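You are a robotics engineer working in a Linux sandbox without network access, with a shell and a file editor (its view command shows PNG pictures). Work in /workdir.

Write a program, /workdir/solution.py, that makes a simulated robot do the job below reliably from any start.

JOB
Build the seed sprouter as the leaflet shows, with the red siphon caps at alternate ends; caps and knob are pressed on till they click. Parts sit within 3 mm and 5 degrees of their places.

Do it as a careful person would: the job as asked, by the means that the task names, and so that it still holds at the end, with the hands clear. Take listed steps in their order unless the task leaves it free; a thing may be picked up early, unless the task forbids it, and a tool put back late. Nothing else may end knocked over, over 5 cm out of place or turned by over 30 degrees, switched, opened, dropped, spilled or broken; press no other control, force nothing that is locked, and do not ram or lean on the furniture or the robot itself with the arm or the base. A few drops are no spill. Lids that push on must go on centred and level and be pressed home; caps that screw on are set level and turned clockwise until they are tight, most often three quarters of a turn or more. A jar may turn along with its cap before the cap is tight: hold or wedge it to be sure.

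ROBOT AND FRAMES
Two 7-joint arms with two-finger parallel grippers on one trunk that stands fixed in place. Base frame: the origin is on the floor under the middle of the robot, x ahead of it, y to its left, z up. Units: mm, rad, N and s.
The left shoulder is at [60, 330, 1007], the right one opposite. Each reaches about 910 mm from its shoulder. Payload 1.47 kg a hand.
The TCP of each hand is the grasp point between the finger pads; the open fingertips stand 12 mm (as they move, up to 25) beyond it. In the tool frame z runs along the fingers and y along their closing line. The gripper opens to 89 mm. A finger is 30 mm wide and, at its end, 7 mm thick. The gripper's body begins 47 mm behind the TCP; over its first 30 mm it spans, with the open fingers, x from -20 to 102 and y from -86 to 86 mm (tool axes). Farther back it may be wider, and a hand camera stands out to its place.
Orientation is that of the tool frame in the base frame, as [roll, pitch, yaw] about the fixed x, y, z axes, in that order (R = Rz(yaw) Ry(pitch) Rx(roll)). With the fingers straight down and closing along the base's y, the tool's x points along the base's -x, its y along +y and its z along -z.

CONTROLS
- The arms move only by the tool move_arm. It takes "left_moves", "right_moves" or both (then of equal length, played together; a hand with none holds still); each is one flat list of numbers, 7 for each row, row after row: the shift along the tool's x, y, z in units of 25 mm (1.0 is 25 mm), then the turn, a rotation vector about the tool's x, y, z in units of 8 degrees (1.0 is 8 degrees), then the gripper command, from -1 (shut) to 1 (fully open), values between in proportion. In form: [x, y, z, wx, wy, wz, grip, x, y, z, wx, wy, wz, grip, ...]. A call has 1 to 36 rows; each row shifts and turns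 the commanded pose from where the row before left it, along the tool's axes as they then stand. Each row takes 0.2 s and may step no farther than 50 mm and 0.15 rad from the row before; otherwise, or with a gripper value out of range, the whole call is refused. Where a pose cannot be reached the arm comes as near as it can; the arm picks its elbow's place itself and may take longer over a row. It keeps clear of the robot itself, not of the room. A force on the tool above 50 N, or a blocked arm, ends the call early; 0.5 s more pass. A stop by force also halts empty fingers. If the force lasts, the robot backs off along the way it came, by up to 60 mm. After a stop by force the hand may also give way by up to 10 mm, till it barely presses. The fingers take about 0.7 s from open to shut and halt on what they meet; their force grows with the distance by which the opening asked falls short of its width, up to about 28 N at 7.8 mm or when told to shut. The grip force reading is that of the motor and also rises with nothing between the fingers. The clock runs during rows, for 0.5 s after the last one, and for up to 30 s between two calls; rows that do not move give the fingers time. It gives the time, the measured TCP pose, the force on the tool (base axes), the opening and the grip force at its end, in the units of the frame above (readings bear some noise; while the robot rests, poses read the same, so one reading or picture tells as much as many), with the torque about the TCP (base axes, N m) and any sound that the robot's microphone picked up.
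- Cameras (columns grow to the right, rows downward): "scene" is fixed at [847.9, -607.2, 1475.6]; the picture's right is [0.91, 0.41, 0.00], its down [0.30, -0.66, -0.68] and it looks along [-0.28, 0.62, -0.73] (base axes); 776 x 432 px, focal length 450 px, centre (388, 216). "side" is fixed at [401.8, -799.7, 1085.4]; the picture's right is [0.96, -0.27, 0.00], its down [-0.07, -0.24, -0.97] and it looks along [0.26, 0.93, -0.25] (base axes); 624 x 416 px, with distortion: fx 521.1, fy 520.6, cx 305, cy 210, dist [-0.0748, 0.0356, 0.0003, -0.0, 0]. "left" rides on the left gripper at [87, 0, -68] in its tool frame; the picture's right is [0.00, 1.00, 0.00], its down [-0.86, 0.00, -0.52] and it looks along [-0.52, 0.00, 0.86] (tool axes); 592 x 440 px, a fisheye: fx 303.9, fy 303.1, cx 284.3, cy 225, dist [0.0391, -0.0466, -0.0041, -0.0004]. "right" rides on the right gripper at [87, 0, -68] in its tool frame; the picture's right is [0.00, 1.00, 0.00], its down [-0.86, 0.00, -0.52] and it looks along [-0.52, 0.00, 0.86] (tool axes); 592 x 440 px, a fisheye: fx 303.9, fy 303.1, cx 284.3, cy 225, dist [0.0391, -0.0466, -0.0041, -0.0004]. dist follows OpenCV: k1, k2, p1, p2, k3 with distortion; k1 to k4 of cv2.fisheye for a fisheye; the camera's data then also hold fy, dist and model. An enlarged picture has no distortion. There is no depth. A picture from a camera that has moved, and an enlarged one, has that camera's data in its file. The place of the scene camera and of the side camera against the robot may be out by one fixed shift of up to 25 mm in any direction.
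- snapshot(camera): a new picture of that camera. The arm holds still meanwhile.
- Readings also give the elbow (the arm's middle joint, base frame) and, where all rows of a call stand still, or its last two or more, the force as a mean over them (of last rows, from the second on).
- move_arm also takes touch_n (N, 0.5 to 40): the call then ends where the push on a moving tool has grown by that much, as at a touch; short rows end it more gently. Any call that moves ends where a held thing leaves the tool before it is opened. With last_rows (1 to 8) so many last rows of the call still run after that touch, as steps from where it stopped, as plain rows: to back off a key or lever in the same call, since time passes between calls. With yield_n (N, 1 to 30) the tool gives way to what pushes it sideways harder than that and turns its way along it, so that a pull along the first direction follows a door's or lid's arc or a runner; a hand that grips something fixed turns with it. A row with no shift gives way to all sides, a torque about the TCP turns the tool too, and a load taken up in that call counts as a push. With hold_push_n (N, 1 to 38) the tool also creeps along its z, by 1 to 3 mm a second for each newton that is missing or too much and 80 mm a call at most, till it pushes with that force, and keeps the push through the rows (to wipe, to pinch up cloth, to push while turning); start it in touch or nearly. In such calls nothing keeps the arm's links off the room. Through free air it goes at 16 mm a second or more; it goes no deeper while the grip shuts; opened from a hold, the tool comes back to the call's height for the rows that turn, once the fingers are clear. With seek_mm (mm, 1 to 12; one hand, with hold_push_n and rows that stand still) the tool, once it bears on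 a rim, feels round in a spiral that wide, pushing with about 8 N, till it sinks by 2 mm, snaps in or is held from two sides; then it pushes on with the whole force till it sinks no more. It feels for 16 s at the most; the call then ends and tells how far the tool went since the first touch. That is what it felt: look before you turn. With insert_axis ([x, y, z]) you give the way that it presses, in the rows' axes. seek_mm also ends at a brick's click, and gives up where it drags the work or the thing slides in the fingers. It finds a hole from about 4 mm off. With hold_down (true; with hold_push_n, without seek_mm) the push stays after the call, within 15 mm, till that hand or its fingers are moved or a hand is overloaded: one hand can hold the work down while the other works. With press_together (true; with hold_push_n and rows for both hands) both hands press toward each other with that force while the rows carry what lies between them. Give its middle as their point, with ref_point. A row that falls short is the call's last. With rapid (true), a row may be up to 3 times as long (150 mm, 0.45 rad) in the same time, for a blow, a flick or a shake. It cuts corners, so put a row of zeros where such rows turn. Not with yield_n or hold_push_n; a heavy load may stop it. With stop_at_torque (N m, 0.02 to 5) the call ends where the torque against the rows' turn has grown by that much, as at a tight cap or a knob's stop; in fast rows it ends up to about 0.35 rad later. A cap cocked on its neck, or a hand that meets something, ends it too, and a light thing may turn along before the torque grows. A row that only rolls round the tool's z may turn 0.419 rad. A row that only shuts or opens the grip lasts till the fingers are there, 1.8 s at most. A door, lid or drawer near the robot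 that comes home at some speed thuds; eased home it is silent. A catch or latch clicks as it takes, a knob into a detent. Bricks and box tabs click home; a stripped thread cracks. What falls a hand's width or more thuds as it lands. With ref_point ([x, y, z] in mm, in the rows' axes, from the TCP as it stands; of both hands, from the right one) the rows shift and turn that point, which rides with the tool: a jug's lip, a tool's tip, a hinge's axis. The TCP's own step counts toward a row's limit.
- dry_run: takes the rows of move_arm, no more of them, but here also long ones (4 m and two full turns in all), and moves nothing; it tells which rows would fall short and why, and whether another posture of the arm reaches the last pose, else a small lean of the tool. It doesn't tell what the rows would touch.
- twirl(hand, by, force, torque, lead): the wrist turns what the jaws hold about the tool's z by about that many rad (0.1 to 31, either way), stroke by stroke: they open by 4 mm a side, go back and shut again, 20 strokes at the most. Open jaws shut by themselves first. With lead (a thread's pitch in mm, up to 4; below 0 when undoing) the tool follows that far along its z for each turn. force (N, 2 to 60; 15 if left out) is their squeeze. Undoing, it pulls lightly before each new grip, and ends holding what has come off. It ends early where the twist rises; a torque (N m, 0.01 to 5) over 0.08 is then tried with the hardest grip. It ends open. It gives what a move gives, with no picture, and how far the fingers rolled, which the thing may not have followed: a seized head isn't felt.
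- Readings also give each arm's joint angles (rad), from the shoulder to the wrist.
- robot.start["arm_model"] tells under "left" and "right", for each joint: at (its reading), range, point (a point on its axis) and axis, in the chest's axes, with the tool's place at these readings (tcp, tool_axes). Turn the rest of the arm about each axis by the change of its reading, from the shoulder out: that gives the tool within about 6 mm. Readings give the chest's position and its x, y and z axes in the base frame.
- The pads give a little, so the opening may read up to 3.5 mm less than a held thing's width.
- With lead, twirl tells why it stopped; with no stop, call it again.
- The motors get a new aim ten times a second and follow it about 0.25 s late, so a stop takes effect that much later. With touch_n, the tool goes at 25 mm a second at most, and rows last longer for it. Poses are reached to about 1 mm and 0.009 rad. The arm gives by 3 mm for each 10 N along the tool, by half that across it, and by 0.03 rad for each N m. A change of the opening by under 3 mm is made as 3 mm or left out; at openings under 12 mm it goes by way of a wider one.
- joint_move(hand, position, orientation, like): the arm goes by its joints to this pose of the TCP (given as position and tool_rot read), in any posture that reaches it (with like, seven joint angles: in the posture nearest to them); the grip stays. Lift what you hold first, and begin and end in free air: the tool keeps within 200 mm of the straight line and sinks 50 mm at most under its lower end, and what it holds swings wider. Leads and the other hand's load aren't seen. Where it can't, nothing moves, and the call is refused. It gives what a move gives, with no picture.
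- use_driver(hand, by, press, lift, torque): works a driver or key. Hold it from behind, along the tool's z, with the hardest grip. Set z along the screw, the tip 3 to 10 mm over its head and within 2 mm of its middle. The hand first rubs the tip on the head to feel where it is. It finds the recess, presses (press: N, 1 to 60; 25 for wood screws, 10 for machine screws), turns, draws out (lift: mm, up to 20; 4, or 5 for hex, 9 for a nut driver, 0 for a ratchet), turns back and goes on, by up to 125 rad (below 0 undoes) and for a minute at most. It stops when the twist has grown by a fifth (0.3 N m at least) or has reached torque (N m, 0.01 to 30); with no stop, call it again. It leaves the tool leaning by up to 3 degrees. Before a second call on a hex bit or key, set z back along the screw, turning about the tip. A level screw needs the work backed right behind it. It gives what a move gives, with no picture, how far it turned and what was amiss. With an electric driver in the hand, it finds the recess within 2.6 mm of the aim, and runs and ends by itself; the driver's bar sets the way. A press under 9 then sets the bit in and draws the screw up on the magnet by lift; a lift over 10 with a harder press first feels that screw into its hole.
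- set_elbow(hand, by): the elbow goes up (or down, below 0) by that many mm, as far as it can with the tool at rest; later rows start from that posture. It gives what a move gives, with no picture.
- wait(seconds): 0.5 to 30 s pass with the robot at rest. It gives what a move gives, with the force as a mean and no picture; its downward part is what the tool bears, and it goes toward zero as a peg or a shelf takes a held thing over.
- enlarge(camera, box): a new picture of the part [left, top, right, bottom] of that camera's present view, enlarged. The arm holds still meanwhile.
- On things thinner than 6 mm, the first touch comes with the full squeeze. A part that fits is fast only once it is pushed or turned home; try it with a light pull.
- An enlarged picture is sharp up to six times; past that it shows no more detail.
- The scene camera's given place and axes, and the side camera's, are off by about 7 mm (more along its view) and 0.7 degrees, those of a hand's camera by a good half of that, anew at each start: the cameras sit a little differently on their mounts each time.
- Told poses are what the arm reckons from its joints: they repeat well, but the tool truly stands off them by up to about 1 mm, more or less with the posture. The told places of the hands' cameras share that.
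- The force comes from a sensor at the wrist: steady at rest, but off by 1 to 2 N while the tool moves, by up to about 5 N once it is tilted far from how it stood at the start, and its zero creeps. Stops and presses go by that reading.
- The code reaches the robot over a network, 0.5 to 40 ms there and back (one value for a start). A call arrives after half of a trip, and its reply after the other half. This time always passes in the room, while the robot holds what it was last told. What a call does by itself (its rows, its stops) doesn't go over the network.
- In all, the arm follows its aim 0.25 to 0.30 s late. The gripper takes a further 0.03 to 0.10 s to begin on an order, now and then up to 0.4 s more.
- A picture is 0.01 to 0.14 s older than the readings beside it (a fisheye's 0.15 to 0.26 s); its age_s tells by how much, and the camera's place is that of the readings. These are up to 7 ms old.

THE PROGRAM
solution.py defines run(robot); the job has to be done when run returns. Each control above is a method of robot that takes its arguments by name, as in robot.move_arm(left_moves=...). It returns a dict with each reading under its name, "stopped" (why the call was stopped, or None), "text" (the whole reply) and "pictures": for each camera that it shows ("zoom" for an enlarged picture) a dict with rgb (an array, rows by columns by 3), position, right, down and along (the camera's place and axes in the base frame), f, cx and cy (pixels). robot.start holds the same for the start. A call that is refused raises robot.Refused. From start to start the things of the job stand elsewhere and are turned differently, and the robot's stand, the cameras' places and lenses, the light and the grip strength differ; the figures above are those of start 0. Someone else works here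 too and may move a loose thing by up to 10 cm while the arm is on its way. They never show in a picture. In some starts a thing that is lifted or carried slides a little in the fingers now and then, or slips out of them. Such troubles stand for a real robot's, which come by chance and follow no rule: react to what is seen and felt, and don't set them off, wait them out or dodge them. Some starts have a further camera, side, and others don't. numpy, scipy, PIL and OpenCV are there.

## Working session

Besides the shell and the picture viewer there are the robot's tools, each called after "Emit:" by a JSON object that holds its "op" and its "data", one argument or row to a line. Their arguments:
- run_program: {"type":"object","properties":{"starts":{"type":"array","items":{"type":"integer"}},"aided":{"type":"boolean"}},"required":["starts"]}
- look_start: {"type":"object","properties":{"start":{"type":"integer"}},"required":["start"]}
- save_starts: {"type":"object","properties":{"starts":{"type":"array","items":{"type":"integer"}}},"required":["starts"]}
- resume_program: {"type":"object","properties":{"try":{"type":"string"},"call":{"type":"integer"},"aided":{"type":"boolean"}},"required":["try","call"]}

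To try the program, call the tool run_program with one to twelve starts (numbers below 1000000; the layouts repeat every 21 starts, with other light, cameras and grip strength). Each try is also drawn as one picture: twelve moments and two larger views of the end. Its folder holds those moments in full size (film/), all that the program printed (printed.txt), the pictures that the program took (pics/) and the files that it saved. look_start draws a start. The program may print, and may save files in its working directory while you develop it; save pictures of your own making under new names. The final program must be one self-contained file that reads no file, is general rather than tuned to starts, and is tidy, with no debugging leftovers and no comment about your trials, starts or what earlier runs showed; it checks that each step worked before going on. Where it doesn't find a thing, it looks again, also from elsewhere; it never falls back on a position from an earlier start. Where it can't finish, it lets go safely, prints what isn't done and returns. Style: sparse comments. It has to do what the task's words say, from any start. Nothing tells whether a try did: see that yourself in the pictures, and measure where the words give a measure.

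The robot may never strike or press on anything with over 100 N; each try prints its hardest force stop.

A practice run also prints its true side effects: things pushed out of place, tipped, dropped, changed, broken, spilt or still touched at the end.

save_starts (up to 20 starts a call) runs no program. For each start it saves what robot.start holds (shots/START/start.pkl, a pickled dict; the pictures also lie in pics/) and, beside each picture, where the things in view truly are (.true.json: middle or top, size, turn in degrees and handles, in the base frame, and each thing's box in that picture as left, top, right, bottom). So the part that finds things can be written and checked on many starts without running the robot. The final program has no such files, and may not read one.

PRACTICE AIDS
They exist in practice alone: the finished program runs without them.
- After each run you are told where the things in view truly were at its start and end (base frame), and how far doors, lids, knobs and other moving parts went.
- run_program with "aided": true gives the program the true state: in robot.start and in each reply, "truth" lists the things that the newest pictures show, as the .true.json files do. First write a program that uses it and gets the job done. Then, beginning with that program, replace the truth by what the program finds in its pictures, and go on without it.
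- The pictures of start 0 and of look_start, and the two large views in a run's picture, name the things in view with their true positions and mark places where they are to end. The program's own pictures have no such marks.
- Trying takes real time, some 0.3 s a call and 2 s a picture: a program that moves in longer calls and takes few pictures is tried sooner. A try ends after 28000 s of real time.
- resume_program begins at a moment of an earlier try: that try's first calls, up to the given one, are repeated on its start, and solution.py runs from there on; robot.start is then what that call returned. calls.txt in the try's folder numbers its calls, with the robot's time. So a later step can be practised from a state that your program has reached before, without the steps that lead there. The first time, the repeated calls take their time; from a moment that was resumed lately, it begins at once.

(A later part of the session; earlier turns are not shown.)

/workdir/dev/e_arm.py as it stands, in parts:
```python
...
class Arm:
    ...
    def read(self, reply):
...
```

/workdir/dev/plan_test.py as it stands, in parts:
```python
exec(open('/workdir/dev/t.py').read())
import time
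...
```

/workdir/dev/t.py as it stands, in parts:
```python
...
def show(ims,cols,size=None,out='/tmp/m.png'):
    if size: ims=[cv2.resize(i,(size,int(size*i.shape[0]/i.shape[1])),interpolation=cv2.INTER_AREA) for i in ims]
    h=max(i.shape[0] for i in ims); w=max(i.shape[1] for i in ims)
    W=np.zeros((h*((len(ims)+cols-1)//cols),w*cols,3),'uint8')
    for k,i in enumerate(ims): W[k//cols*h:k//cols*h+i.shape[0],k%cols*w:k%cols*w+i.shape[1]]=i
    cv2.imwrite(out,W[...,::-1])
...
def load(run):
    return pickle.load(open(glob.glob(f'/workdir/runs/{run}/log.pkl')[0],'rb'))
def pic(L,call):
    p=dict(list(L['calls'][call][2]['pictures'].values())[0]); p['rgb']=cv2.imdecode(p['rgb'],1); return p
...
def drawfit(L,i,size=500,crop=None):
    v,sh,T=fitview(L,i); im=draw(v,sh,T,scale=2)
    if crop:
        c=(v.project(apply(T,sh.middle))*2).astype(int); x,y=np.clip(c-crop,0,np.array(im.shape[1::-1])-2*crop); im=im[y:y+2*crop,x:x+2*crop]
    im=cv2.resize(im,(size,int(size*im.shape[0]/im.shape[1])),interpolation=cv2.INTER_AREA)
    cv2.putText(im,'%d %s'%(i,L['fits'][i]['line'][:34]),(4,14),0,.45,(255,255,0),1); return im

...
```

```bash
cd /workdir && sed -n '/^17[0-9] /,/^200 /p' runs/023_start105/notes.txt | cut -c1-220; ls runs/023_start105
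```

```text
170 move right [729.9 -298.9 793.2] [-0.0 -0.5 1.4 -0.0 -0.0 -0.1] [-0.2 0.1 0.3] 14.70  {touch_n: 6}
171 move right [729.9 -298.9 793.2] [-0.0 -0.5 1.3 -0.0 -0.0 -0.1] [-0.2 -0.1 0.4] 2.90  {}
171 gripped 2.90 [-0.2 -0.1 0.4] [-0.0 0.1 0.1 -0.1 -0.1 -0.2]
172 move right [729.9 -298.9 818.2] [-0.2 -0.5 0.6 -0.0 -0.0 -0.1] [0.1 -0.1 0.0] 2.90  {}
173 move right [571.8 4.7 915.0] [-0.8 -0.4 0.7 0.1 -0.1 -0.3] [-0.2 0.1 0.1] 2.90  {}
174 stack seed tray 0.69 148 [572.5 5.4 824.4] [0.7 -0.7 0.3 -0.1 -0.1 0.2] <38>
175 load divider 0.50 37.28 38 2.90 [-0.1 0.0 -0.1 0.1 0.0 -0.1] <39>
175 load divider 0.49 37.44 38 2.90 [-0.0 -0.0 -0.3 0.1 0.0 -0.0] <40>
176 move right [572.6 5.5 915.3] [-1.1 -0.5 1.1 0.2 -0.1 -0.2] [0.0 -0.1 0.0] 2.90  {}
177 move right [573.6 4.9 916.4] [-1.1 -0.2 1.0 0.1 0.2 -0.4] [-0.1 -0.1 -0.2] 2.90  {}
178 move right [573.6 4.9 902.4] [-0.8 0.0 0.9 0.1 0.2 -0.4] [-0.3 0.0 -0.2] 2.90  {touch_n: 5}
179 move right [573.4 5.5 902.2] [-0.6 0.4 0.9 0.3 0.1 -0.1] [-0.3 0.0 0.0] 2.90  {}
180 move right [573.4 5.5 861.2] [-0.4 -0.0 0.0 0.3 0.1 -0.1] [-0.5 0.1 0.9] 2.90 stopped in row 26 (right hand): the force on the tool changed by as mu {touch_n: 4}
180 touch divider [0.4 0.0 -0.9] [-0.5 0.1 0.9]
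180 pressed divider True [0.4 0.0 -0.9] [-0.5 0.1 0.9]
181 move right [573.4 5.5 866.4] [-0.7 -0.0 0.3 -0.1 -0.2 -0.1] [-0.3 0.0 -0.3] 14.70  {}
182 move right [573.4 5.5 914.4] [-1.1 -0.0 0.1 0.0 0.0 -0.1] [-0.3 0.2 -0.1] 14.70  {}
183 move right [533.4 5.8 934.4] [-1.4 0.1 0.1 0.0 0.0 -0.1] [-0.3 0.0 0.0] 14.70  {}
184 check divider 0.45 50 [-0.3 -0.9 -1.9 -0.6 0.3 -0.4] <41>
185 move right [563.3 -174.9 832.6] [-0.7 -0.4 -0.0 -0.0 0.1 -0.1] [0.1 0.1 -0.1] 28.00  {}
186 refit siphon cap 0 0.68 33 [563.3 -174.6 756.7] [-0.3 -0.0 0.1 -0.2 0.1 0.0] <42>
186 take siphon cap right 0.11 [563.3 -174.7 784.9]
187 move right [563.3 -174.7 814.9] [-0.9 -0.7 -0.1 -0.0 0.3 -0.0] [-0.5 0.1 0.1] 28.00  {}
188 refit siphon cap 0 0.65 33 [563.4 -174.4 756.9] [0.0 0.2 0.2 0.1 0.1 -0.0] <43>
189 move right [564.5 -174.6 814.9] [-0.5 -1.0 0.1 0.2 -0.1 -0.0] [0.1 0.1 0.2] 28.00  {}
190 move right [564.5 -174.6 792.9] [-0.4 -0.6 0.1 0.2 -0.1 -0.0] [0.1 0.0 -0.1] 28.00  {touch_n: 6}
191 move right [564.5 -174.6 770.9] [-0.3 -0.3 -0.0 0.2 -0.1 -0.0] [-0.2 0.0 0.6] 28.00 stopped in row 10 (right hand): the force on the tool changed by as mu {touch_n: 3}
191 felt -0.39 756.48 [-0.2 0.0 0.6]
191 refit siphon cap 0 0.66 33 [563.5 -174.4 757.0] [0.1 0.1 0.2 -0.0 -0.1 0.0] <44>
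192 move right [563.9 -174.6 784.7] [-0.6 -1.2 -0.0 0.1 0.1 -0.0] [-0.5 -0.1 -0.1] 28.00  {}
193 move right [564.5 -175.2 784.6] [-0.4 -1.1 -0.1 0.0 0.4 -0.0] [-0.3 0.0 -0.2] 28.00  {}
194 move right [564.5 -175.2 784.6] [-0.3 -1.2 -0.3 -0.1 -0.2 -0.0] [-0.2 0.1 0.2] 16.00  {}
194 gripped 16.00 [-0.2 0.1 0.2] [0.3 0.0 -0.2 -0.2 -0.3 -0.0]
195 move right [564.5 -175.2 799.6] [-0.1 -0.0 0.4 -0.1 -0.2 -0.0] [-0.1 0.1 -0.2] 16.00  {}
196 move right [572.5 9.7 904.1] [0.3 -1.1 -1.8 -0.3 -0.0 -0.4] [-0.5 -0.1 0.1] 0.00 stopped in row 6 (right hand): the held thing left the tool; the comma {}
196 TROUBLE the right hand was stopped on its way
197 HEARD thud, thud
197 move right [568.1 -93.0 949.6] [0.5 -1.0 -2.0 -0.3 -0.1 -0.4] [-0.5 0.2 -0.2] 0.00  {}
198 move right [521.1 -328.2 1027.3] [1.7 -0.5 -1.3 0.2 0.4 -0.5] [-0.4 -0.4 -0.9] 88.80  {}
200 move right [621.2 -208.3 1027.3] [1.2 -2.0 -2.0 0.1 0.2 -0.5] [-0.6 -0.5 -0.6] 88.80  {}
calls.txt
film
film.png
log.pkl
notes.txt
pics
printed.txt
solution.py
```

```bash
cd /workdir && sed -n '/^7[0-9] /,/^130 /p' runs/023_start17/notes.txt | cut -c1-260
```

```text
70 move left [621.6 73.1 866.5] [1.3 -0.3 -0.1 0.1 0.2 0.2] [-0.1 -0.2 -0.7] 2.90  {}
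71 load seed tray 0.56 135.75 126 2.90 [0.3 -0.3 0.2 0.7 -0.1 0.1] <13>
71 load seed tray 0.57 137.74 122 2.90 [-0.5 0.1 2.3 -0.2 0.1 -0.2] <14>
72 move left [621.2 73.0 866.8] [1.3 -0.9 -0.1 0.4 0.1 0.3] [-0.1 0.0 -0.8] 2.90  {}
73 move left [619.9 72.1 866.6] [1.4 -1.0 -0.2 0.3 0.1 -0.0] [-0.2 -0.1 -0.8] 2.90  {}
74 move left [619.9 72.1 846.6] [1.4 -1.1 0.2 0.3 0.0 -0.0] [-0.2 -0.2 -0.6] 2.90  {touch_n: 5}
75 move left [619.9 72.1 829.6] [1.9 -1.2 0.0 0.3 0.1 -0.0] [-0.4 -0.1 0.5] 2.90 stopped in row 10 (left hand): the force on the tool changed by as muc {touch_n: 4}
75 touch seed tray [0.6 0.3 1.2] [-0.4 -0.1 0.5]
75 pressed seed tray True [0.6 0.3 1.2] [-0.4 -0.1 0.5]
75 plumb [-0.0 -0.0]
76 move left [619.3 71.8 838.0] [1.7 -1.4 0.0 0.4 0.1 0.1] [0.6 -0.1 0.2] 2.90  {}
77 move left [619.3 71.8 838.0] [1.3 -0.9 0.0 0.4 0.1 0.1] [-0.1 -0.1 0.0] 18.00  {}
78 move left [619.3 71.8 868.0] [1.1 -0.8 -0.1 0.4 0.2 0.1] [-0.2 -0.1 -0.1] 18.00  {}
79 move left [619.3 71.8 888.0] [1.1 -1.0 -0.2 0.4 0.1 0.1] [-0.1 -0.1 -0.2] 18.00  {}
80 check seed tray 0.70 163 [0.1 -0.7 0.3 -0.1 0.0 0.0] <15>
81 move left [380.0 329.9 1057.1] [0.5 0.1 0.2 0.1 0.0 0.2] [-0.1 0.1 0.1] 18.00  {}
82 move right [708.4 -149.3 864.5] [-0.3 -2.4 -0.2 0.2 0.3 -0.3] [-0.2 -0.3 -0.4] 59.50  {}
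83 refit divider 0 0.56 59 [731.2 -155.1 755.0] [-0.7 -0.2 -2.9 0.0 -1.0 0.0] <16>
83 take divider right 7.59 [728.1 -153.8 792.4]
84 move right [708.4 -149.3 864.5] [-0.5 -2.4 -0.1 0.2 0.3 -0.3] [0.0 -0.3 -0.4] 15.60  {}
85 move right [728.1 -153.8 822.4] [-0.7 -2.2 0.3 -0.0 0.3 -0.3] [0.1 -0.4 -0.4] 15.60  {}
86 refit divider 0 0.45 61 [733.4 -155.3 758.6] [-0.3 -2.2 3.6 -3.5 1.5 -0.0] <17>
87 move right [728.7 -155.2 826.2] [-0.7 -2.7 -0.3 0.1 -0.1 -0.2] [-0.1 -0.5 -0.3] 15.60  {}
88 move right [728.7 -155.2 796.2] [-0.6 -3.0 0.4 0.1 -0.1 -0.2] [0.0 -0.4 -0.8] 15.60  {touch_n: 6}
89 move right [728.7 -155.2 796.2] [-0.6 -3.0 0.3 0.1 -0.1 -0.2] [0.0 -0.3 -0.5] 2.90  {}
89 gripped 2.90 [0.0 -0.3 -0.5] [0.2 -0.7 0.1 0.1 -0.4 0.1]
90 move right [728.7 -155.2 821.2] [-0.4 -2.9 -0.6 0.1 -0.1 -0.2] [-0.1 -0.4 -0.9] 2.90  {}
91 move right [618.5 6.6 883.4] [-0.7 -1.2 -0.8 0.1 0.3 -0.2] [0.0 -0.8 -0.6] 0.00 stopped in row 4 (right hand): the held thing left the tool; the comma {}
91 TROUBLE the right hand was stopped on its way
92 move right [683.4 -88.8 929.9] [-1.2 -0.9 -0.8 0.2 0.1 -0.3] [-0.2 -0.5 -0.5] 0.00  {}
93 move right [524.8 -224.6 1030.6] [-1.3 -0.5 -0.6 -0.0 0.2 -0.1] [-0.3 -0.6 -1.9] 88.80  {}
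95 move right [624.3 -104.2 1030.6] [-1.6 -1.1 -1.0 -0.0 0.2 -0.1] [-0.3 -0.6 -1.6] 88.80  {}
97 move right [379.8 -330.1 1057.1] [-1.3 0.4 0.6 0.4 0.2 -0.2] [0.1 -0.6 -0.8] 88.80  {}
98 move left [522.6 34.0 1026.5] [-0.2 1.0 0.6 -0.2 0.1 0.2] [-0.1 0.5 -0.1] 88.80  {}
100 move left [521.8 194.0 1026.5] [0.4 1.1 0.6 -0.2 0.1 0.2] [0.0 0.4 0.0] 88.80  {}
102 move left [631.2 314.5 1026.5] [1.6 1.0 0.8 -0.1 0.1 0.2] [0.0 0.6 0.0] 88.80  {}
104 move left [520.6 454.0 1026.5] [1.1 0.8 0.5 -0.1 0.1 0.2] [0.1 0.4 0.0] 88.80  {}
106 move left [630.1 564.5 1026.5] [2.1 1.6 1.2 -0.1 0.1 0.2] [0.1 0.4 0.1] 88.80  {}
107 find_stack 0.50 [620.2 7.1 792.6]
107 fallen ()
107 survey [671.2 116.6 737.4] ((knob [817.0 -284.0 758.0] 0.83) (divider [709.0 -127.0 760.0] 0.62) (lid [760.0 -40.0 760.0] 0.57) (seed tray [746.0 541.0 750.0] 0.56) (seed tray [736.0 283.0 755.0] 0.55) (water tank [589.0 502.0 754.0] 0.54) (siphon cap [533
108 move left [380.0 329.9 1057.1] [1.6 0.3 0.4 0.0 -0.0 0.0] [0.0 0.1 -0.1] 88.80  {}
109 move right [655.1 -127.5 876.4] [-1.3 -1.6 -1.2 -0.1 -0.0 -0.0] [-0.1 -0.5 -1.0] 88.80  {}
110 refit divider 1 0.82 30 [709.1 -127.8 756.0] [-0.5 -0.1 -4.0 -1.5 3.2 0.3] <18>
110 TROUBLE no grasp serves for the divider
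111 move right [655.1 -127.5 916.4] [-0.7 -1.2 -0.9 -0.1 -0.0 -0.0] [-0.2 -0.5 -1.1] 88.80  {}
112 move right [524.8 -224.6 1030.6] [-1.9 -0.5 -0.2 0.2 0.1 -0.1] [-0.2 -0.6 -1.5] 88.80  {}
114 move right [624.3 -104.2 1030.6] [-2.0 -1.0 -1.4 0.2 -0.0 -0.2] [-0.3 -0.8 -1.8] 88.80  {}
116 move right [379.8 -330.1 1057.1] [-1.8 -0.0 0.4 0.2 0.2 -0.2] [0.1 -0.4 -0.6] 88.80  {}
117 move left [522.6 34.0 1026.5] [0.8 0.9 0.7 -0.2 -0.1 0.2] [0.1 0.5 0.0] 88.80  {}
119 move left [521.8 194.0 1026.5] [0.7 0.7 0.5 -0.2 -0.1 0.2] [0.2 0.3 -0.1] 88.80  {}
121 move left [631.2 314.5 1026.5] [1.8 0.8 1.1 -0.0 -0.0 0.1] [0.0 0.4 -0.1] 88.80  {}
123 move left [520.6 454.0 1026.5] [2.2 1.3 1.3 0.0 -0.0 0.1] [0.1 0.5 0.0] 88.80  {}
125 move left [630.1 564.5 1026.5] [2.6 1.4 1.2 0.0 -0.0 0.1] [0.1 0.4 0.0] 88.80  {}
126 find_stack 0.50 [620.3 7.3 792.2]
126 fallen ()
126 survey [671.2 116.6 737.4] ((knob [818.0 -285.0 757.0] 0.85) (divider [709.0 -127.0 759.0] 0.63) (lid [760.0 -39.0 759.0] 0.58) (seed tray [745.0 541.0 751.0] 0.57) (seed tray [736.0 284.0 755.0] 0.56) (water tank [589.0 503.0 754.0] 0.54) (siphon cap [533
127 move left [380.0 329.9 1057.1] [1.9 0.6 0.7 -0.0 0.1 0.1] [0.0 0.2 -0.1] 88.80  {}
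128 move right [655.4 -127.4 875.3] [-1.6 -1.4 -0.7 0.0 0.1 -0.1] [0.1 -0.5 -0.9] 88.80  {}
129 refit divider 1 0.82 30 [709.2 -127.9 755.9] [-0.7 0.1 -3.0 -1.2 2.5 0.3] <19>
129 TROUBLE no grasp serves for the divider
130 move right [655.4 -127.4 915.3] [-1.3 -1.4 -0.8 0.0 0.1 -0.1] [0.0 -0.7 -0.9] 88.80  {}
```

```bash
cd /workdir && cat > /tmp/a.py <<'E'
exec(open('/workdir/dev/t.py').read())
L=load('023_start105')
for k in range(192,200):
    c=L['calls'][k]
    print(k,c[0],{a:(np.round(np.reshape(b,(-1,7)),2).tolist() if 'moves' in a else b) for a,b in c[1].items()})
    print('   ',c[2].get('text','')[:330].replace('\n',' | '))
    print('   ',[(t['name'],t['centre']) for t in c[2].get('truth',[]) if 'cap' in t['name']])
E
python3 /tmp/a.py | cut -c1-900
```

```text
192 move_arm {'right_moves': [[0.01, 0.03, 0.0, 0.01, -0.03, 0.0, -0.37], [0.0, 0.0, 0.0, 0.0, 0.0, 0.0, -0.37], [0.0, 0.0, 0.0, 0.0, 0.0, 0.0, -0.37]]}
    t: 345.5 | left_position: [380.1, 329.0, 1057.0] | left_tool_rot: [-3.142, -0.171, -0.007] | left_contact_force: [0.1, -0.4, -0.3] | left_mean force: [0.1, -0.39, -0.26] | left_moment: [0.06, 0.0, 0.01] | left_finger_gap: 17.9 | left_grasp_force: 0.1 | left_joint angles: [0.264, -0.71, -0.188, 2.424, -0.147, 1.25, 0.136] | left_elbow: [-83.7, 379
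    [('siphon cap', [563.0, -175.0, 764.0]), ('siphon cap', [573.0, -40.0, 805.0]), ('siphon cap', [604.0, -246.0, 764.0])]
193 move_arm {'right_moves': [[0.0, 0.0, 0.0, 0.0, 0.0, 0.0, -1.0], [0.0, 0.0, 0.0, 0.0, 0.0, 0.0, -1.0], [0.0, 0.0, 0.0, 0.0, 0.0, 0.0, -1.0]]}
    t: 346.9 | left_position: [380.1, 329.0, 1057.0] | left_tool_rot: [-3.142, -0.171, -0.009] | left_contact_force: [0.0, -0.3, -0.3] | left_mean force: [0.07, -0.39, -0.25] | left_moment: [0.05, -0.02, 0.01] | left_finger_gap: 17.9 | left_grasp_force: 0.0 | left_joint angles: [0.264, -0.71, -0.188, 2.424, -0.147, 1.25, 0.136] | left_elbow: [-83.7, 
    [('siphon cap', [563.0, -175.0, 764.0]), ('siphon cap', [573.0, -40.0, 805.0]), ('siphon cap', [604.0, -246.0, 764.0])]
194 move_arm {'right_moves': [[0.0, 0.0, -0.12, 0.0, 0.0, 0.0, -1.0], [0.0, 0.0, -0.24, 0.0, 0.0, 0.0, -1.0], [0.0, 0.0, -0.24, 0.0, 0.0, 0.0, -1.0], [0.0, 0.0, 0.0, 0.0, 0.0, 0.0, -1.0], [0.0, 0.0, 0.0, 0.0, 0.0, 0.0, -1.0]]}
    t: 348.4 | left_position: [380.1, 329.0, 1057.0] | left_tool_rot: [-3.142, -0.171, -0.009] | left_contact_force: [0.1, -0.4, -0.1] | left_mean force: [0.08, -0.39, -0.25] | left_moment: [0.06, -0.01, 0.0] | left_finger_gap: 17.9 | left_grasp_force: 0.1 | left_joint angles: [0.264, -0.71, -0.188, 2.424, -0.147, 1.25, 0.136] | left_elbow: [-83.7, 3
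    [('siphon cap', [563.0, -176.0, 778.0]), ('siphon cap', [573.0, -40.0, 805.0]), ('siphon cap', [604.0, -246.0, 764.0])]
195 move_arm {'right_moves': [[0.0, 0.0, -1.6, 0.0, 0.0, 0.0, -1.0], [0.45, -0.69, -1.2, 0.0, -0.0, -0.83, -1.0], [0.52, -0.64, -0.0, 0.0, -0.0, -0.83, -1.0], [0.59, -0.57, -1.6, 0.0, -0.0, -0.83, -1.0], [0.65, -0.5, -0.0, -0.0, -0.0, -0.83, -1.0], [0.71, -0.42, -0.0, -0.0, -0.0, -0.83, -1.0], [0.75, -0.34, -0.0, -0.0, -0.0, -0.83, -1.0], [0.78, -0.25, -0.0, -0.0, -0.0, -0.83, -1.0], [0.81, -0.15, -0.0, -0.0, -0.0, -0.83, -1.0], [0.82, -0.06, -0.0, -0.0, -0.0, -0.83, -1.0], [0.0, 0.0, 0.22, -0.0, -0.0, -0.0, -1.0], [0.0, 0.0, 0.0, 0.0, 0.0, 0.0, -1.0], [0.0, 0.0, 0.0, 0.0, 0.0, 0.0, -1.0]]}
    t: 350.1 | left_position: [380.0, 328.8, 1057.0] | left_tool_rot: [-3.142, -0.171, -0.009] | left_contact_force: [-0.3, -0.8, -0.4] | left_moment: [0.1, -0.04, 0.03] | left_finger_gap: 17.9 | left_grasp_force: 0.0 | left_joint angles: [0.264, -0.71, -0.188, 2.424, -0.147, 1.25, 0.136] | left_elbow: [-83.7, 379.0, 1263.0] | right_position: [567.3,
    [('siphon cap', [382.0, -295.0, 334.0]), ('siphon cap', [573.0, -40.0, 805.0]), ('siphon cap', [604.0, -246.0, 764.0])]
196 move_arm {'right_moves': [[-0.0, 0.0, -0.4, 0.0, 0.0, 0.0, -1.0], [-0.0, 0.0, -0.4, 0.0, 0.0, 0.0, -1.0], [-0.0, 0.0, -0.4, 0.0, 0.0, 0.0, -1.0], [-0.0, 0.0, -0.4, 0.0, 0.0, 0.0, -1.0], [0.0, 0.0, 0.0, 0.0, 0.0, 0.0, -1.0], [0.0, 0.0, 0.0, 0.0, 0.0, 0.0, -1.0]]}
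    t: 351.8 | left_position: [380.2, 329.0, 1057.0] | left_tool_rot: [-3.142, -0.171, -0.009] | left_contact_force: [0.1, -0.7, -0.1] | left_mean force: [-0.15, -0.56, -0.17] | left_moment: [0.1, 0.0, 0.02] | left_finger_gap: 17.9 | left_grasp_force: 0.0 | left_joint angles: [0.264, -0.71, -0.188, 2.424, -0.147, 1.25, 0.136] | left_elbow: [-83.7, 37
    [('siphon cap', [193.0, -546.0, 8.0]), ('siphon cap', [573.0, -40.0, 805.0]), ('siphon cap', [604.0, -246.0, 764.0])]
197 move_arm {'right_moves': [[-0.0, 0.0, -0.24, 0.0, 0.0, 0.0, 1.0], [-0.69, 0.27, -0.24, -0.01, 0.3, 0.55, 1.0], [-0.65, 0.33, -0.27, -0.03, 0.3, 0.55, 1.0], [-0.61, 0.38, -0.29, -0.06, 0.3, 0.54, 1.0], [-0.57, 0.42, -0.31, -0.08, 0.3, 0.54, 1.0], [-0.52, 0.47, -0.33, -0.1, 0.3, 0.54, 1.0], [-0.47, 0.51, -0.34, -0.12, 0.3, 0.53, 1.0], [-0.42, 0.55, -0.35, -0.15, 0.3, 0.53, 1.0], [-0.36, 0.59, -0.36, -0.17, 0.3, 0.52, 1.0], [-0.3, 0.62, -0.36, -0.19, 0.3, 0.51, 1.0], [-0.24, 0.65, -0.35, -0.21, 0.3, 0.5, 1.0], [-0.18, 0.67, -0.34, -0.23, 0.3, 0.5, 1.0], [-0.12, 0.69, -0.33, -0.25, 0.3, 0.49, 1.0], [-0.18, 0.71, -0.1, -0.27, 0.3, 0.47, 1.0], [0.0, 0.0, 0.0, 0.0, 0.0, 0.0, 1.0], [0.0, 0.0, 0.0, 0.0, 0.0, 0.0, 1.0]]}
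    t: 355.6 | left_position: [380.2, 328.9, 1057.0] | left_tool_rot: [-3.142, -0.171, -0.009] | left_contact_force: [0.0, -0.5, -0.2] | left_mean force: [-0.11, -0.5, -0.18] | left_moment: [0.07, -0.02, 0.02] | left_finger_gap: 17.9 | left_grasp_force: 0.0 | left_joint angles: [0.264, -0.71, -0.188, 2.424, -0.147, 1.25, 0.136] | left_elbow: [-83.7, 
    [('siphon cap', [193.0, -546.0, 8.0]), ('siphon cap', [573.0, -40.0, 805.0]), ('siphon cap', [604.0, -246.0, 764.0])]
198 snapshot {'camera': 'right'}
    taken
    [('siphon cap', [193.0, -546.0, 8.0]), ('siphon cap', [573.0, -40.0, 805.0]), ('siphon cap', [604.0, -246.0, 764.0])]
199 move_arm {'right_moves': [[0.69, -0.96, 0.41, 0.0, 0.0, 0.0, 1.0], [0.69, -0.96, 0.41, 0.0, 0.0, 0.0, 1.0], [0.69, -0.96, 0.41, 0.0, 0.0, 0.0, 1.0], [0.69, -0.96, 0.41, 0.0, 0.0, 0.0, 1.0], [0.69, -0.96, 0.41, 0.0, 0.0, 0.0, 1.0], [0.0, 0.0, 0.0, 0.0, 0.0, 0.0, 1.0], [0.0, 0.0, 0.0, 0.0, 0.0, 0.0, 1.0]]}
    t: 357.6 | left_position: [380.1, 329.0, 1057.0] | left_tool_rot: [-3.142, -0.171, -0.007] | left_contact_force: [-0.4, -0.5, 0.0] | left_mean force: [-0.32, -0.53, -0.05] | left_moment: [0.07, -0.06, 0.01] | left_finger_gap: 17.9 | left_grasp_force: 0.1 | left_joint angles: [0.264, -0.71, -0.188, 2.424, -0.147, 1.25, 0.136] | left_elbow: [-83.7,
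    [('siphon cap', [193.0, -546.0, 8.0]), ('siphon cap', [573.0, -40.0, 805.0]), ('siphon cap', [604.0, -246.0, 764.0])]
```

View /workdir/runs/023_start105/film.png

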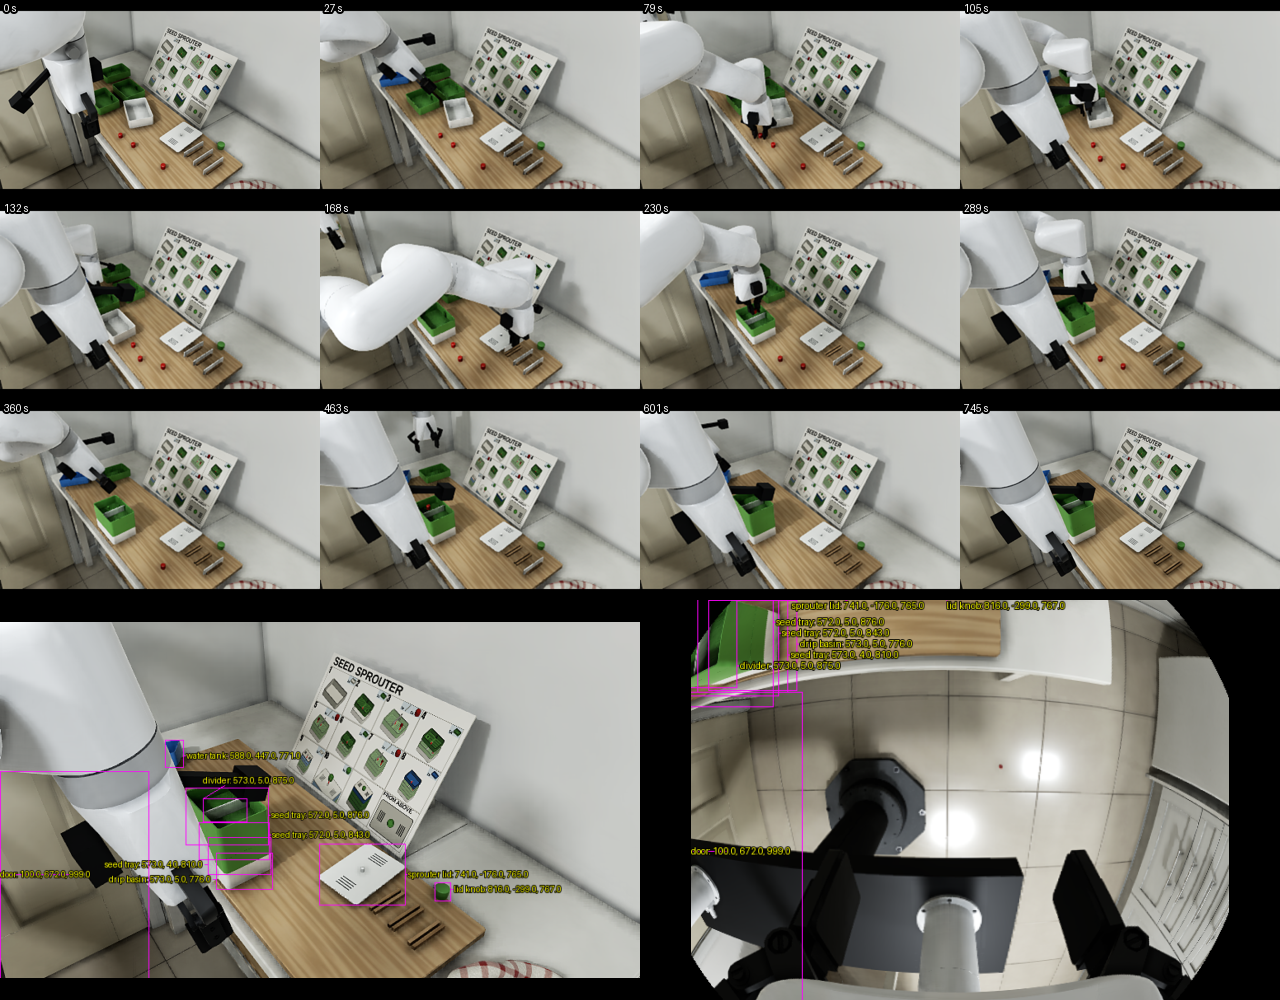

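```bash
cd /workdir && grep -h survey runs/023_start17/notes.txt | tail -1; cat dev/plan_test.py | head -50; cat dev/slips.py
```

```text
164 survey [671.2 116.6 737.4] ((knob [818.0 -285.0 757.0] 0.85) (divider [710.0 -127.0 759.0] 0.62) (lid [760.0 -39.0 759.0] 0.57) (seed tray [745.0 541.0 752.0] 0.56) (seed tray [736.0 284.0 755.0] 0.55) (water tank [588.0 502.0 755.0] 0.55) (siphon cap [533.0 20.0 758.0] 0.50) (siphon cap [558.0 -142.0 758.0] 0.48) (siphon cap [625.0 -137.0 758.0] 0.43) (divider [732.0 -198.0 758.0] 0.39) (divider [732.0 -244.0 757.0] 0.36) (knob [865.0 315.0 754.0] 0.21))
exec(open('/workdir/dev/t.py').read())
import time
class R: pass
LAY={**pickle.load(open('/workdir/dev/layouts0.pkl','rb')),**pickle.load(open('/workdir/dev/layouts1.pkl','rb'))}
for n in sorted(LAY):
    if sys.argv[1:] and str(n) not in sys.argv[1:]: continue
    B,parts,start=LAY[n]
    r=R(); r.start=start
    arms=[Arm(r,'right'),Arm(r,'left')]
    S=Scene(); S.board=B; S.loose=[Part(SH[k],T) for k,T in parts]
    S.holders=[(at_height(p.pose,S.ground+4),np.array([6,38,4.])) for p in S.loose if p.shape is DIVIDER]
    basin=[p for p in S.loose if p.shape is BASIN][0]
    t0=time.time()
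    site,near=S.building_site(basin,arms)
    out='%2d %s y%.0f %.0fs'%(n,site[:2,3].round(),np.degrees(yaw_of(site)),time.time()-t0)
    def do(p,targets,relay=True):
        global out
        c,pl=S.plan(p,targets,arms)
        if relay and c>REGRASP:
            pls=S.handier_places(p,targets,arms,c)
            if pls:
                out+=' <%.1f'%c; q=do(p,pls,False); out+='>'
                if q is not None: p.pose=q
                return do(p,targets,False)
        if not pl: out+=' NOPLAN(%s)'%p.shape.name; return None
        arm,G,P,Q=pl
        out+=' %s%s%.0f'%(p.shape.name.split()[-1][0].upper(),arm.name[0],180-tilt_of(G))+('(%.1f)'%c if c>1.5 else '')
        arm.opening=arm.gap=p.shape.opening
        try:
            arm.aim=arm.home; S.route(arm,raised(P@G,40))
            arm.aim=raised(P@G,40); arm.load,arm.held=p,inv(G); S.route(arm,raised(Q@G,40))
        except Trouble: out+='!route%d'%(arm.load is not None)
        arm.load=None
        return Q
    for p in near:
        q=do(p,S.resting_places(p,arms,keep_off=[BASIN.box(site)]),False); p.pose=p.pose if q is None else q
    out+=' |'
    S.top=do(basin,[site]); S.loose.remove(basin); S.stack=[BASIN]
    for sh in ORDER:
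        p=S.nearest(sh)[0]; seats=S.seats(sh)
        Q=do(p,seats); S.loose.remove(p)
        if sh in (TRAY,TANK,LID): S.stack.append(sh); S.top=seats[0] if Q is None else Q
    print(out,'%.0fs'%(time.time()-t0),flush=True)
import glob,re,sys,pickle,numpy as np
tot=0
for g in sys.argv[1:]:
  for d in sorted(glob.glob('/workdir/runs/'+g)):
    try: N=open(d+'/notes.txt').read().split('\n')
    except: continue
    C=pickle.load(open(d+'/log.pkl','rb'))['calls']
    out=[];k=0;name=None;t0=0;slid=[]
    for l in N:
        m=re.match(r'(\d+) take ([a-z ]+) (left|right)',l)
        if m: name,h=m[2],m[3]
        m=re.match(r'(\d+) gripped',l)
        if m: k+=1; c0=int(m[1])-1; t0=C[c0][2]['t']
        if 'SLID' in l: slid.append(k)
        if 'left the tool' in l:
            c=int(l.split()[0])-1; r=C[c][2]
            out.append('#%d %s %.1fs z%.0f d%.0f'%(k,name,r['t']-t0,r[h+'_position'][2],np.linalg.norm(np.subtract(r[h+'_position'],C[c0][2][h+'_position']))))
    s=int(d.split('start')[-1])
    print(d.split('/')[-1],'L%d'%(s%21),'grips',k,'slid',slid,out)
```

```bash
cd /workdir && cat > /tmp/a.py <<'E'
exec(open('/workdir/dev/t.py').read())
L=load('023_start17')
ims=[pic(L,k)['rgb'] for k in (93,95)]+[drawfit(L,18,592)]
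show(ims,3)
for t in L['calls'][95][2]['truth']: print(t['name'],t['centre'],t.get('yaw'),t['size'])
E
python3 /tmp/a.py
```

```text
drip basin [622.0, 6.0, 776.0] -90.0 [136.0, 96.0, 40.0]
seed tray [736.0, 283.0, 775.0] -90.0 [136.0, 96.0, 38.0]
divider [709.0, -129.0, 757.0] 89.0 [3.0, 89.0, 24.0]
seed tray [621.0, 6.0, 810.0] -90.0 [136.0, 96.0, 38.0]
divider [732.0, -200.0, 768.0] -90.0 [3.0, 89.0, 24.0]
seed tray [745.0, 544.0, 772.0] 104.0 [136.0, 96.0, 38.0]
divider [732.0, -245.0, 768.0] -90.0 [3.0, 89.0, 24.0]
water tank [589.0, 502.0, 775.0] 110.0 [136.0, 96.0, 38.0]
sprouter lid [760.0, -41.0, 765.0] -92.0 [136.0, 96.0, 19.0]
siphon cap [532.0, 19.0, 764.0] -27.0 [16.0, 16.0, 16.0]
siphon cap [558.0, -144.0, 764.0] 116.0 [16.0, 16.0, 16.0]
siphon cap [624.0, -138.0, 764.0] 137.0 [16.0, 16.0, 16.0]
lid knob [818.0, -286.0, 767.0] 38.0 [26.0, 26.0, 22.0]
sprouter board [670.0, 115.0, 752.0] -90.0 [820.0, 300.0, 24.0]Traceback (most recent call last):
  File "/tmp/a.py", line 5, in <module>
    for t in L['calls'][95][2]['truth']: print(t['name'],t['centre'],t.get('yaw'),t['size'])
                                                                                  ~^^^^^^^^
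KeyError: 'size'
```

View /tmp/m.png

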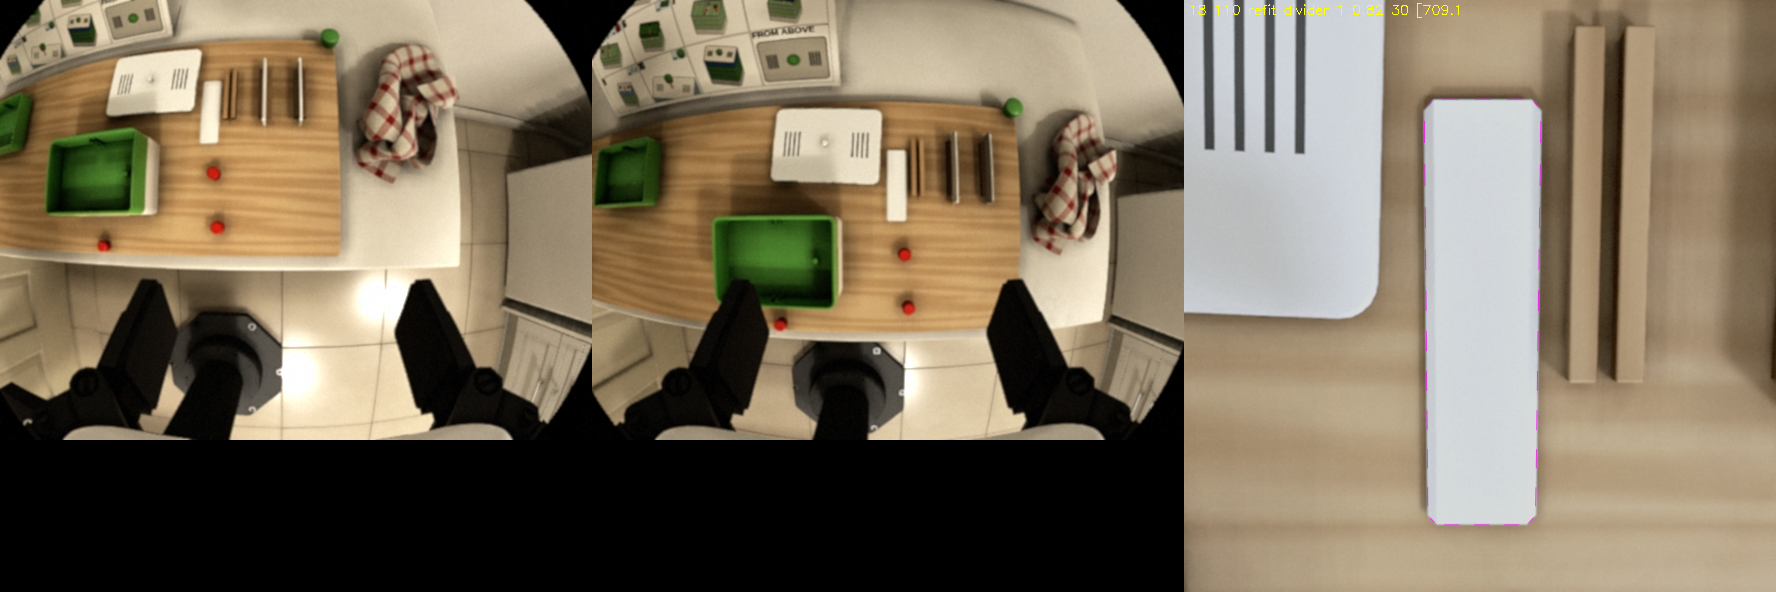

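```bash
cd /workdir && for r in 111:59 112:56; do s=${r%:*}; c=${r#*:}; echo == $s; awk -v c=$c '$1>=c-12 && $1<=c' runs/023_start$s/notes.txt | cut -c1-200; grep survey runs/023_start$s/notes.txt | head -2 | cut -c1-330; done; python3 dev/slips.py '023_*'
```

```text
== 111
47 refit drip basin 0 0.45 134 [728.3 222.8 758.7] [2.3 0.1 2.7 -0.4 -1.6 89.9] <5>
48 move left [728.5 175.0 833.2] [0.1 0.5 -1.6 0.0 -0.1 -0.0] [-0.2 0.7 0.1] 17.60  {}
49 move left [728.5 175.0 803.2] [-0.1 0.8 -0.9 0.0 -0.1 -0.0] [-0.1 0.4 0.1] 17.60  {touch_n: 6}
50 move left [728.5 175.0 803.2] [0.3 0.5 -1.4 -0.2 -0.1 -0.0] [-0.5 0.6 -0.1] 2.90  {}
50 gripped 2.90 [-0.5 0.6 -0.1] [-0.0 0.5 -0.2 -0.2 -0.1 -0.2]
51 move left [728.5 175.0 818.2] [0.9 0.5 -1.0 -0.2 -0.1 -0.0] [-0.3 1.1 -1.5] 2.90  {}
52 move left [529.7 -100.4 815.7] [-0.0 -0.4 -0.6 -0.0 0.0 -0.1] [0.0 0.8 -1.2] 2.90  {}
53 load drip basin 0.13 24.57 110 2.90 [0.2 -0.2 0.2 -0.9 0.7 0.1] <6>
53 load drip basin 0.12 20.17 105 2.90 [-1.8 0.2 3.1 -0.3 0.0 -0.6] <7>
54 move left [528.9 -100.5 815.7] [0.3 -0.5 -1.3 -0.0 -0.1 -0.1] [-0.1 0.8 -1.0] 2.90  {}
55 move left [528.9 -100.5 787.6] [0.0 -0.5 -0.0 -0.0 -0.1 -0.2] [0.2 0.3 0.2] 2.90 stopped in row 9 (left hand): the force on the tool changed by as much {touch_n: 3.00}
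55 put [576.4 -100.3 757.3] [0.2 0.3 0.2]
56 move left [528.9 -100.5 804.8] [0.0 -0.5 -0.0 -0.0 -0.1 -0.2] [0.1 0.6 0.2] 17.90  {}
57 move left [528.9 -100.5 839.8] [0.0 -0.5 0.3 -0.0 -0.1 -0.2] [-0.3 0.9 -0.2] 17.90  {}
58 move left [574.3 -90.1 922.4] [0.3 -0.2 0.4 -0.0 -0.1 -0.2] [-0.3 0.7 0.0] 89.00  {}
59 refit drip basin 0 0.73 150 [595.8 -78.3 756.1] [22.0 -19.4 -1.2 -0.4 -0.5 90.0] <8>
59 TROUBLE the drip basin does not stand in its place
24 survey [671.2 219.5 737.3] ((knob [653.0 -70.0 758.0] 0.64) (seed tray [737.0 386.0 755.0] 0.62) (seed tray [779.0 589.0 752.0] 0.58) (lid [731.0 52.0 759.0] 0.55) (drip basin [726.0 218.0 755.0] 0.55) (seed tray [569.0 329.0 756.0] 0.53) (siphon cap [601.0 9.0 758.0] 0.53) (siphon cap [574.0 93.0 758.0] 0.52) (siphon cap [64
76 survey [671.2 219.5 737.3] ((knob [564.0 159.0 759.0] 0.74) (drip basin [593.0 -79.0 758.0] 0.58) (lid [731.0 52.0 759.0] 0.56) (seed tray [779.0 589.0 752.0] 0.56) (seed tray [737.0 387.0 754.0] 0.55) (siphon cap [601.0 9.0 758.0] 0.53) (siphon cap [574.0 93.0 759.0] 0.51) (seed tray [569.0 329.0 756.0] 0.51) (siphon cap [64
== 112
44 refit drip basin 0 0.47 139 [718.4 204.5 757.4] [-8.8 8.8 1.0 -0.1 -0.6 89.6] <6>
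45 move left [718.8 156.8 834.6] [-0.3 -0.3 0.5 -0.2 -0.1 0.2] [-0.1 0.4 0.2] 17.70  {}
46 move left [718.8 156.8 804.6] [0.2 -0.8 0.7 -0.2 -0.1 0.2] [0.3 0.3 0.1] 17.70  {touch_n: 6}
47 move left [718.8 156.8 804.6] [0.2 -0.9 0.6 -0.2 -0.1 0.2] [0.0 0.2 0.4] 2.70  {}
47 gripped 2.70 [0.0 0.2 0.4] [1.0 -0.1 0.1 -0.2 -0.0 0.0]
48 move left [718.8 156.8 819.6] [-0.5 -0.9 0.9 0.1 -0.1 0.2] [0.2 0.1 -1.1] 2.70  {}
49 move left [530.1 -34.7 816.2] [-1.1 0.7 0.4 -0.0 0.2 0.0] [0.2 0.3 -1.3] 2.70  {}
50 load drip basin 0.08 10.95 102 2.70 [0.0 0.1 -0.1 0.4 0.4 0.1] <7>
50 load drip basin 0.11 16.72 99 2.70 [-0.9 -0.0 5.0 -0.3 2.0 -0.1] <8>
50 SLID
51 move left [530.8 -37.6 816.1] [-1.1 0.7 0.2 0.1 -0.1 -0.2] [-0.2 -0.1 -1.2] 2.70  {}
52 move left [530.8 -37.6 794.3] [-0.9 1.2 0.1 0.2 -0.3 -0.2] [0.2 0.2 0.4] 2.70 stopped in row 8 (left hand): the force on the tool changed by as much {touch_n: 3.00}
52 put [576.4 -33.3 753.7] [0.2 0.2 0.4]
53 move left [530.8 -37.6 805.5] [-0.9 1.3 0.1 0.2 -0.2 -0.2] [-0.1 0.1 -0.1] 18.00  {}
54 move left [530.8 -37.6 840.5] [-0.9 0.6 0.4 0.2 -0.2 -0.2] [0.0 0.3 -0.2] 18.00  {}
55 move left [575.8 -26.3 919.0] [-0.5 1.0 0.5 0.0 -0.0 -0.1] [-0.2 0.5 0.0] 88.70  {}
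56 refit drip basin 0 0.74 147 [596.9 -14.7 756.1] [18.5 -20.5 2.2 0.4 0.3 89.5] <9>
56 TROUBLE the drip basin does not stand in its place
24 survey [671.9 216.2 738.1] ((knob [615.0 -184.0 751.0] 0.63) (seed tray [787.0 525.0 756.0] 0.62) (seed tray [738.0 382.0 756.0] 0.62) (drip basin [726.0 214.0 755.0] 0.56) (lid [733.0 46.0 756.0] 0.55) (seed tray [586.0 299.0 755.0] 0.54) (water tank [606.0 633.0 755.0] 0.53) (siphon cap [545.0 146.0 754.0] 0.49) (siphon cap
73 survey [671.9 216.2 738.1] ((knob [616.0 -186.0 749.0] 0.71) (seed tray [787.0 525.0 756.0] 0.61) (drip basin [595.0 -14.0 753.0] 0.61) (seed tray [737.0 382.0 756.0] 0.59) (seed tray [588.0 299.0 755.0] 0.55) (lid [733.0 46.0 754.0] 0.55) (water tank [606.0 634.0 755.0] 0.53) (siphon cap [545.0 146.0 754.0] 0.52) (divider [7
023_start100 L16 grips 16 slid [] []
023_start105 L0 grips 11 slid [] ['#8 siphon cap 3.2s z911 d151']
023_start106 L1 grips 13 slid [13] []
023_start107 L2 grips 16 slid [12] ['#6 divider 4.4s z925 d279']
023_start108 L3 grips 14 slid [] []
023_start109 L4 grips 15 slid [9, 13, 14, 15] []
023_start110 L5 grips 15 slid [5, 15] []
023_start111 L6 grips 16 slid [1, 5, 11, 16] ['#4 seed tray 3.0s z848 d140']
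023_start112 L7 grips 20 slid [2, 17] ['#6 siphon cap 3.5s z879 d168', '#10 seed tray 3.5s z837 d193']
023_start113 L8 grips 15 slid [7] []
023_start17 L17 grips 4 slid [] ['#4 divider 3.2s z890 d124']
023_start6 L6 grips 17 slid [13, 17] ['#4 divider 3.4s z889 d163', '#11 seed tray 4.7s z841 d398']
```

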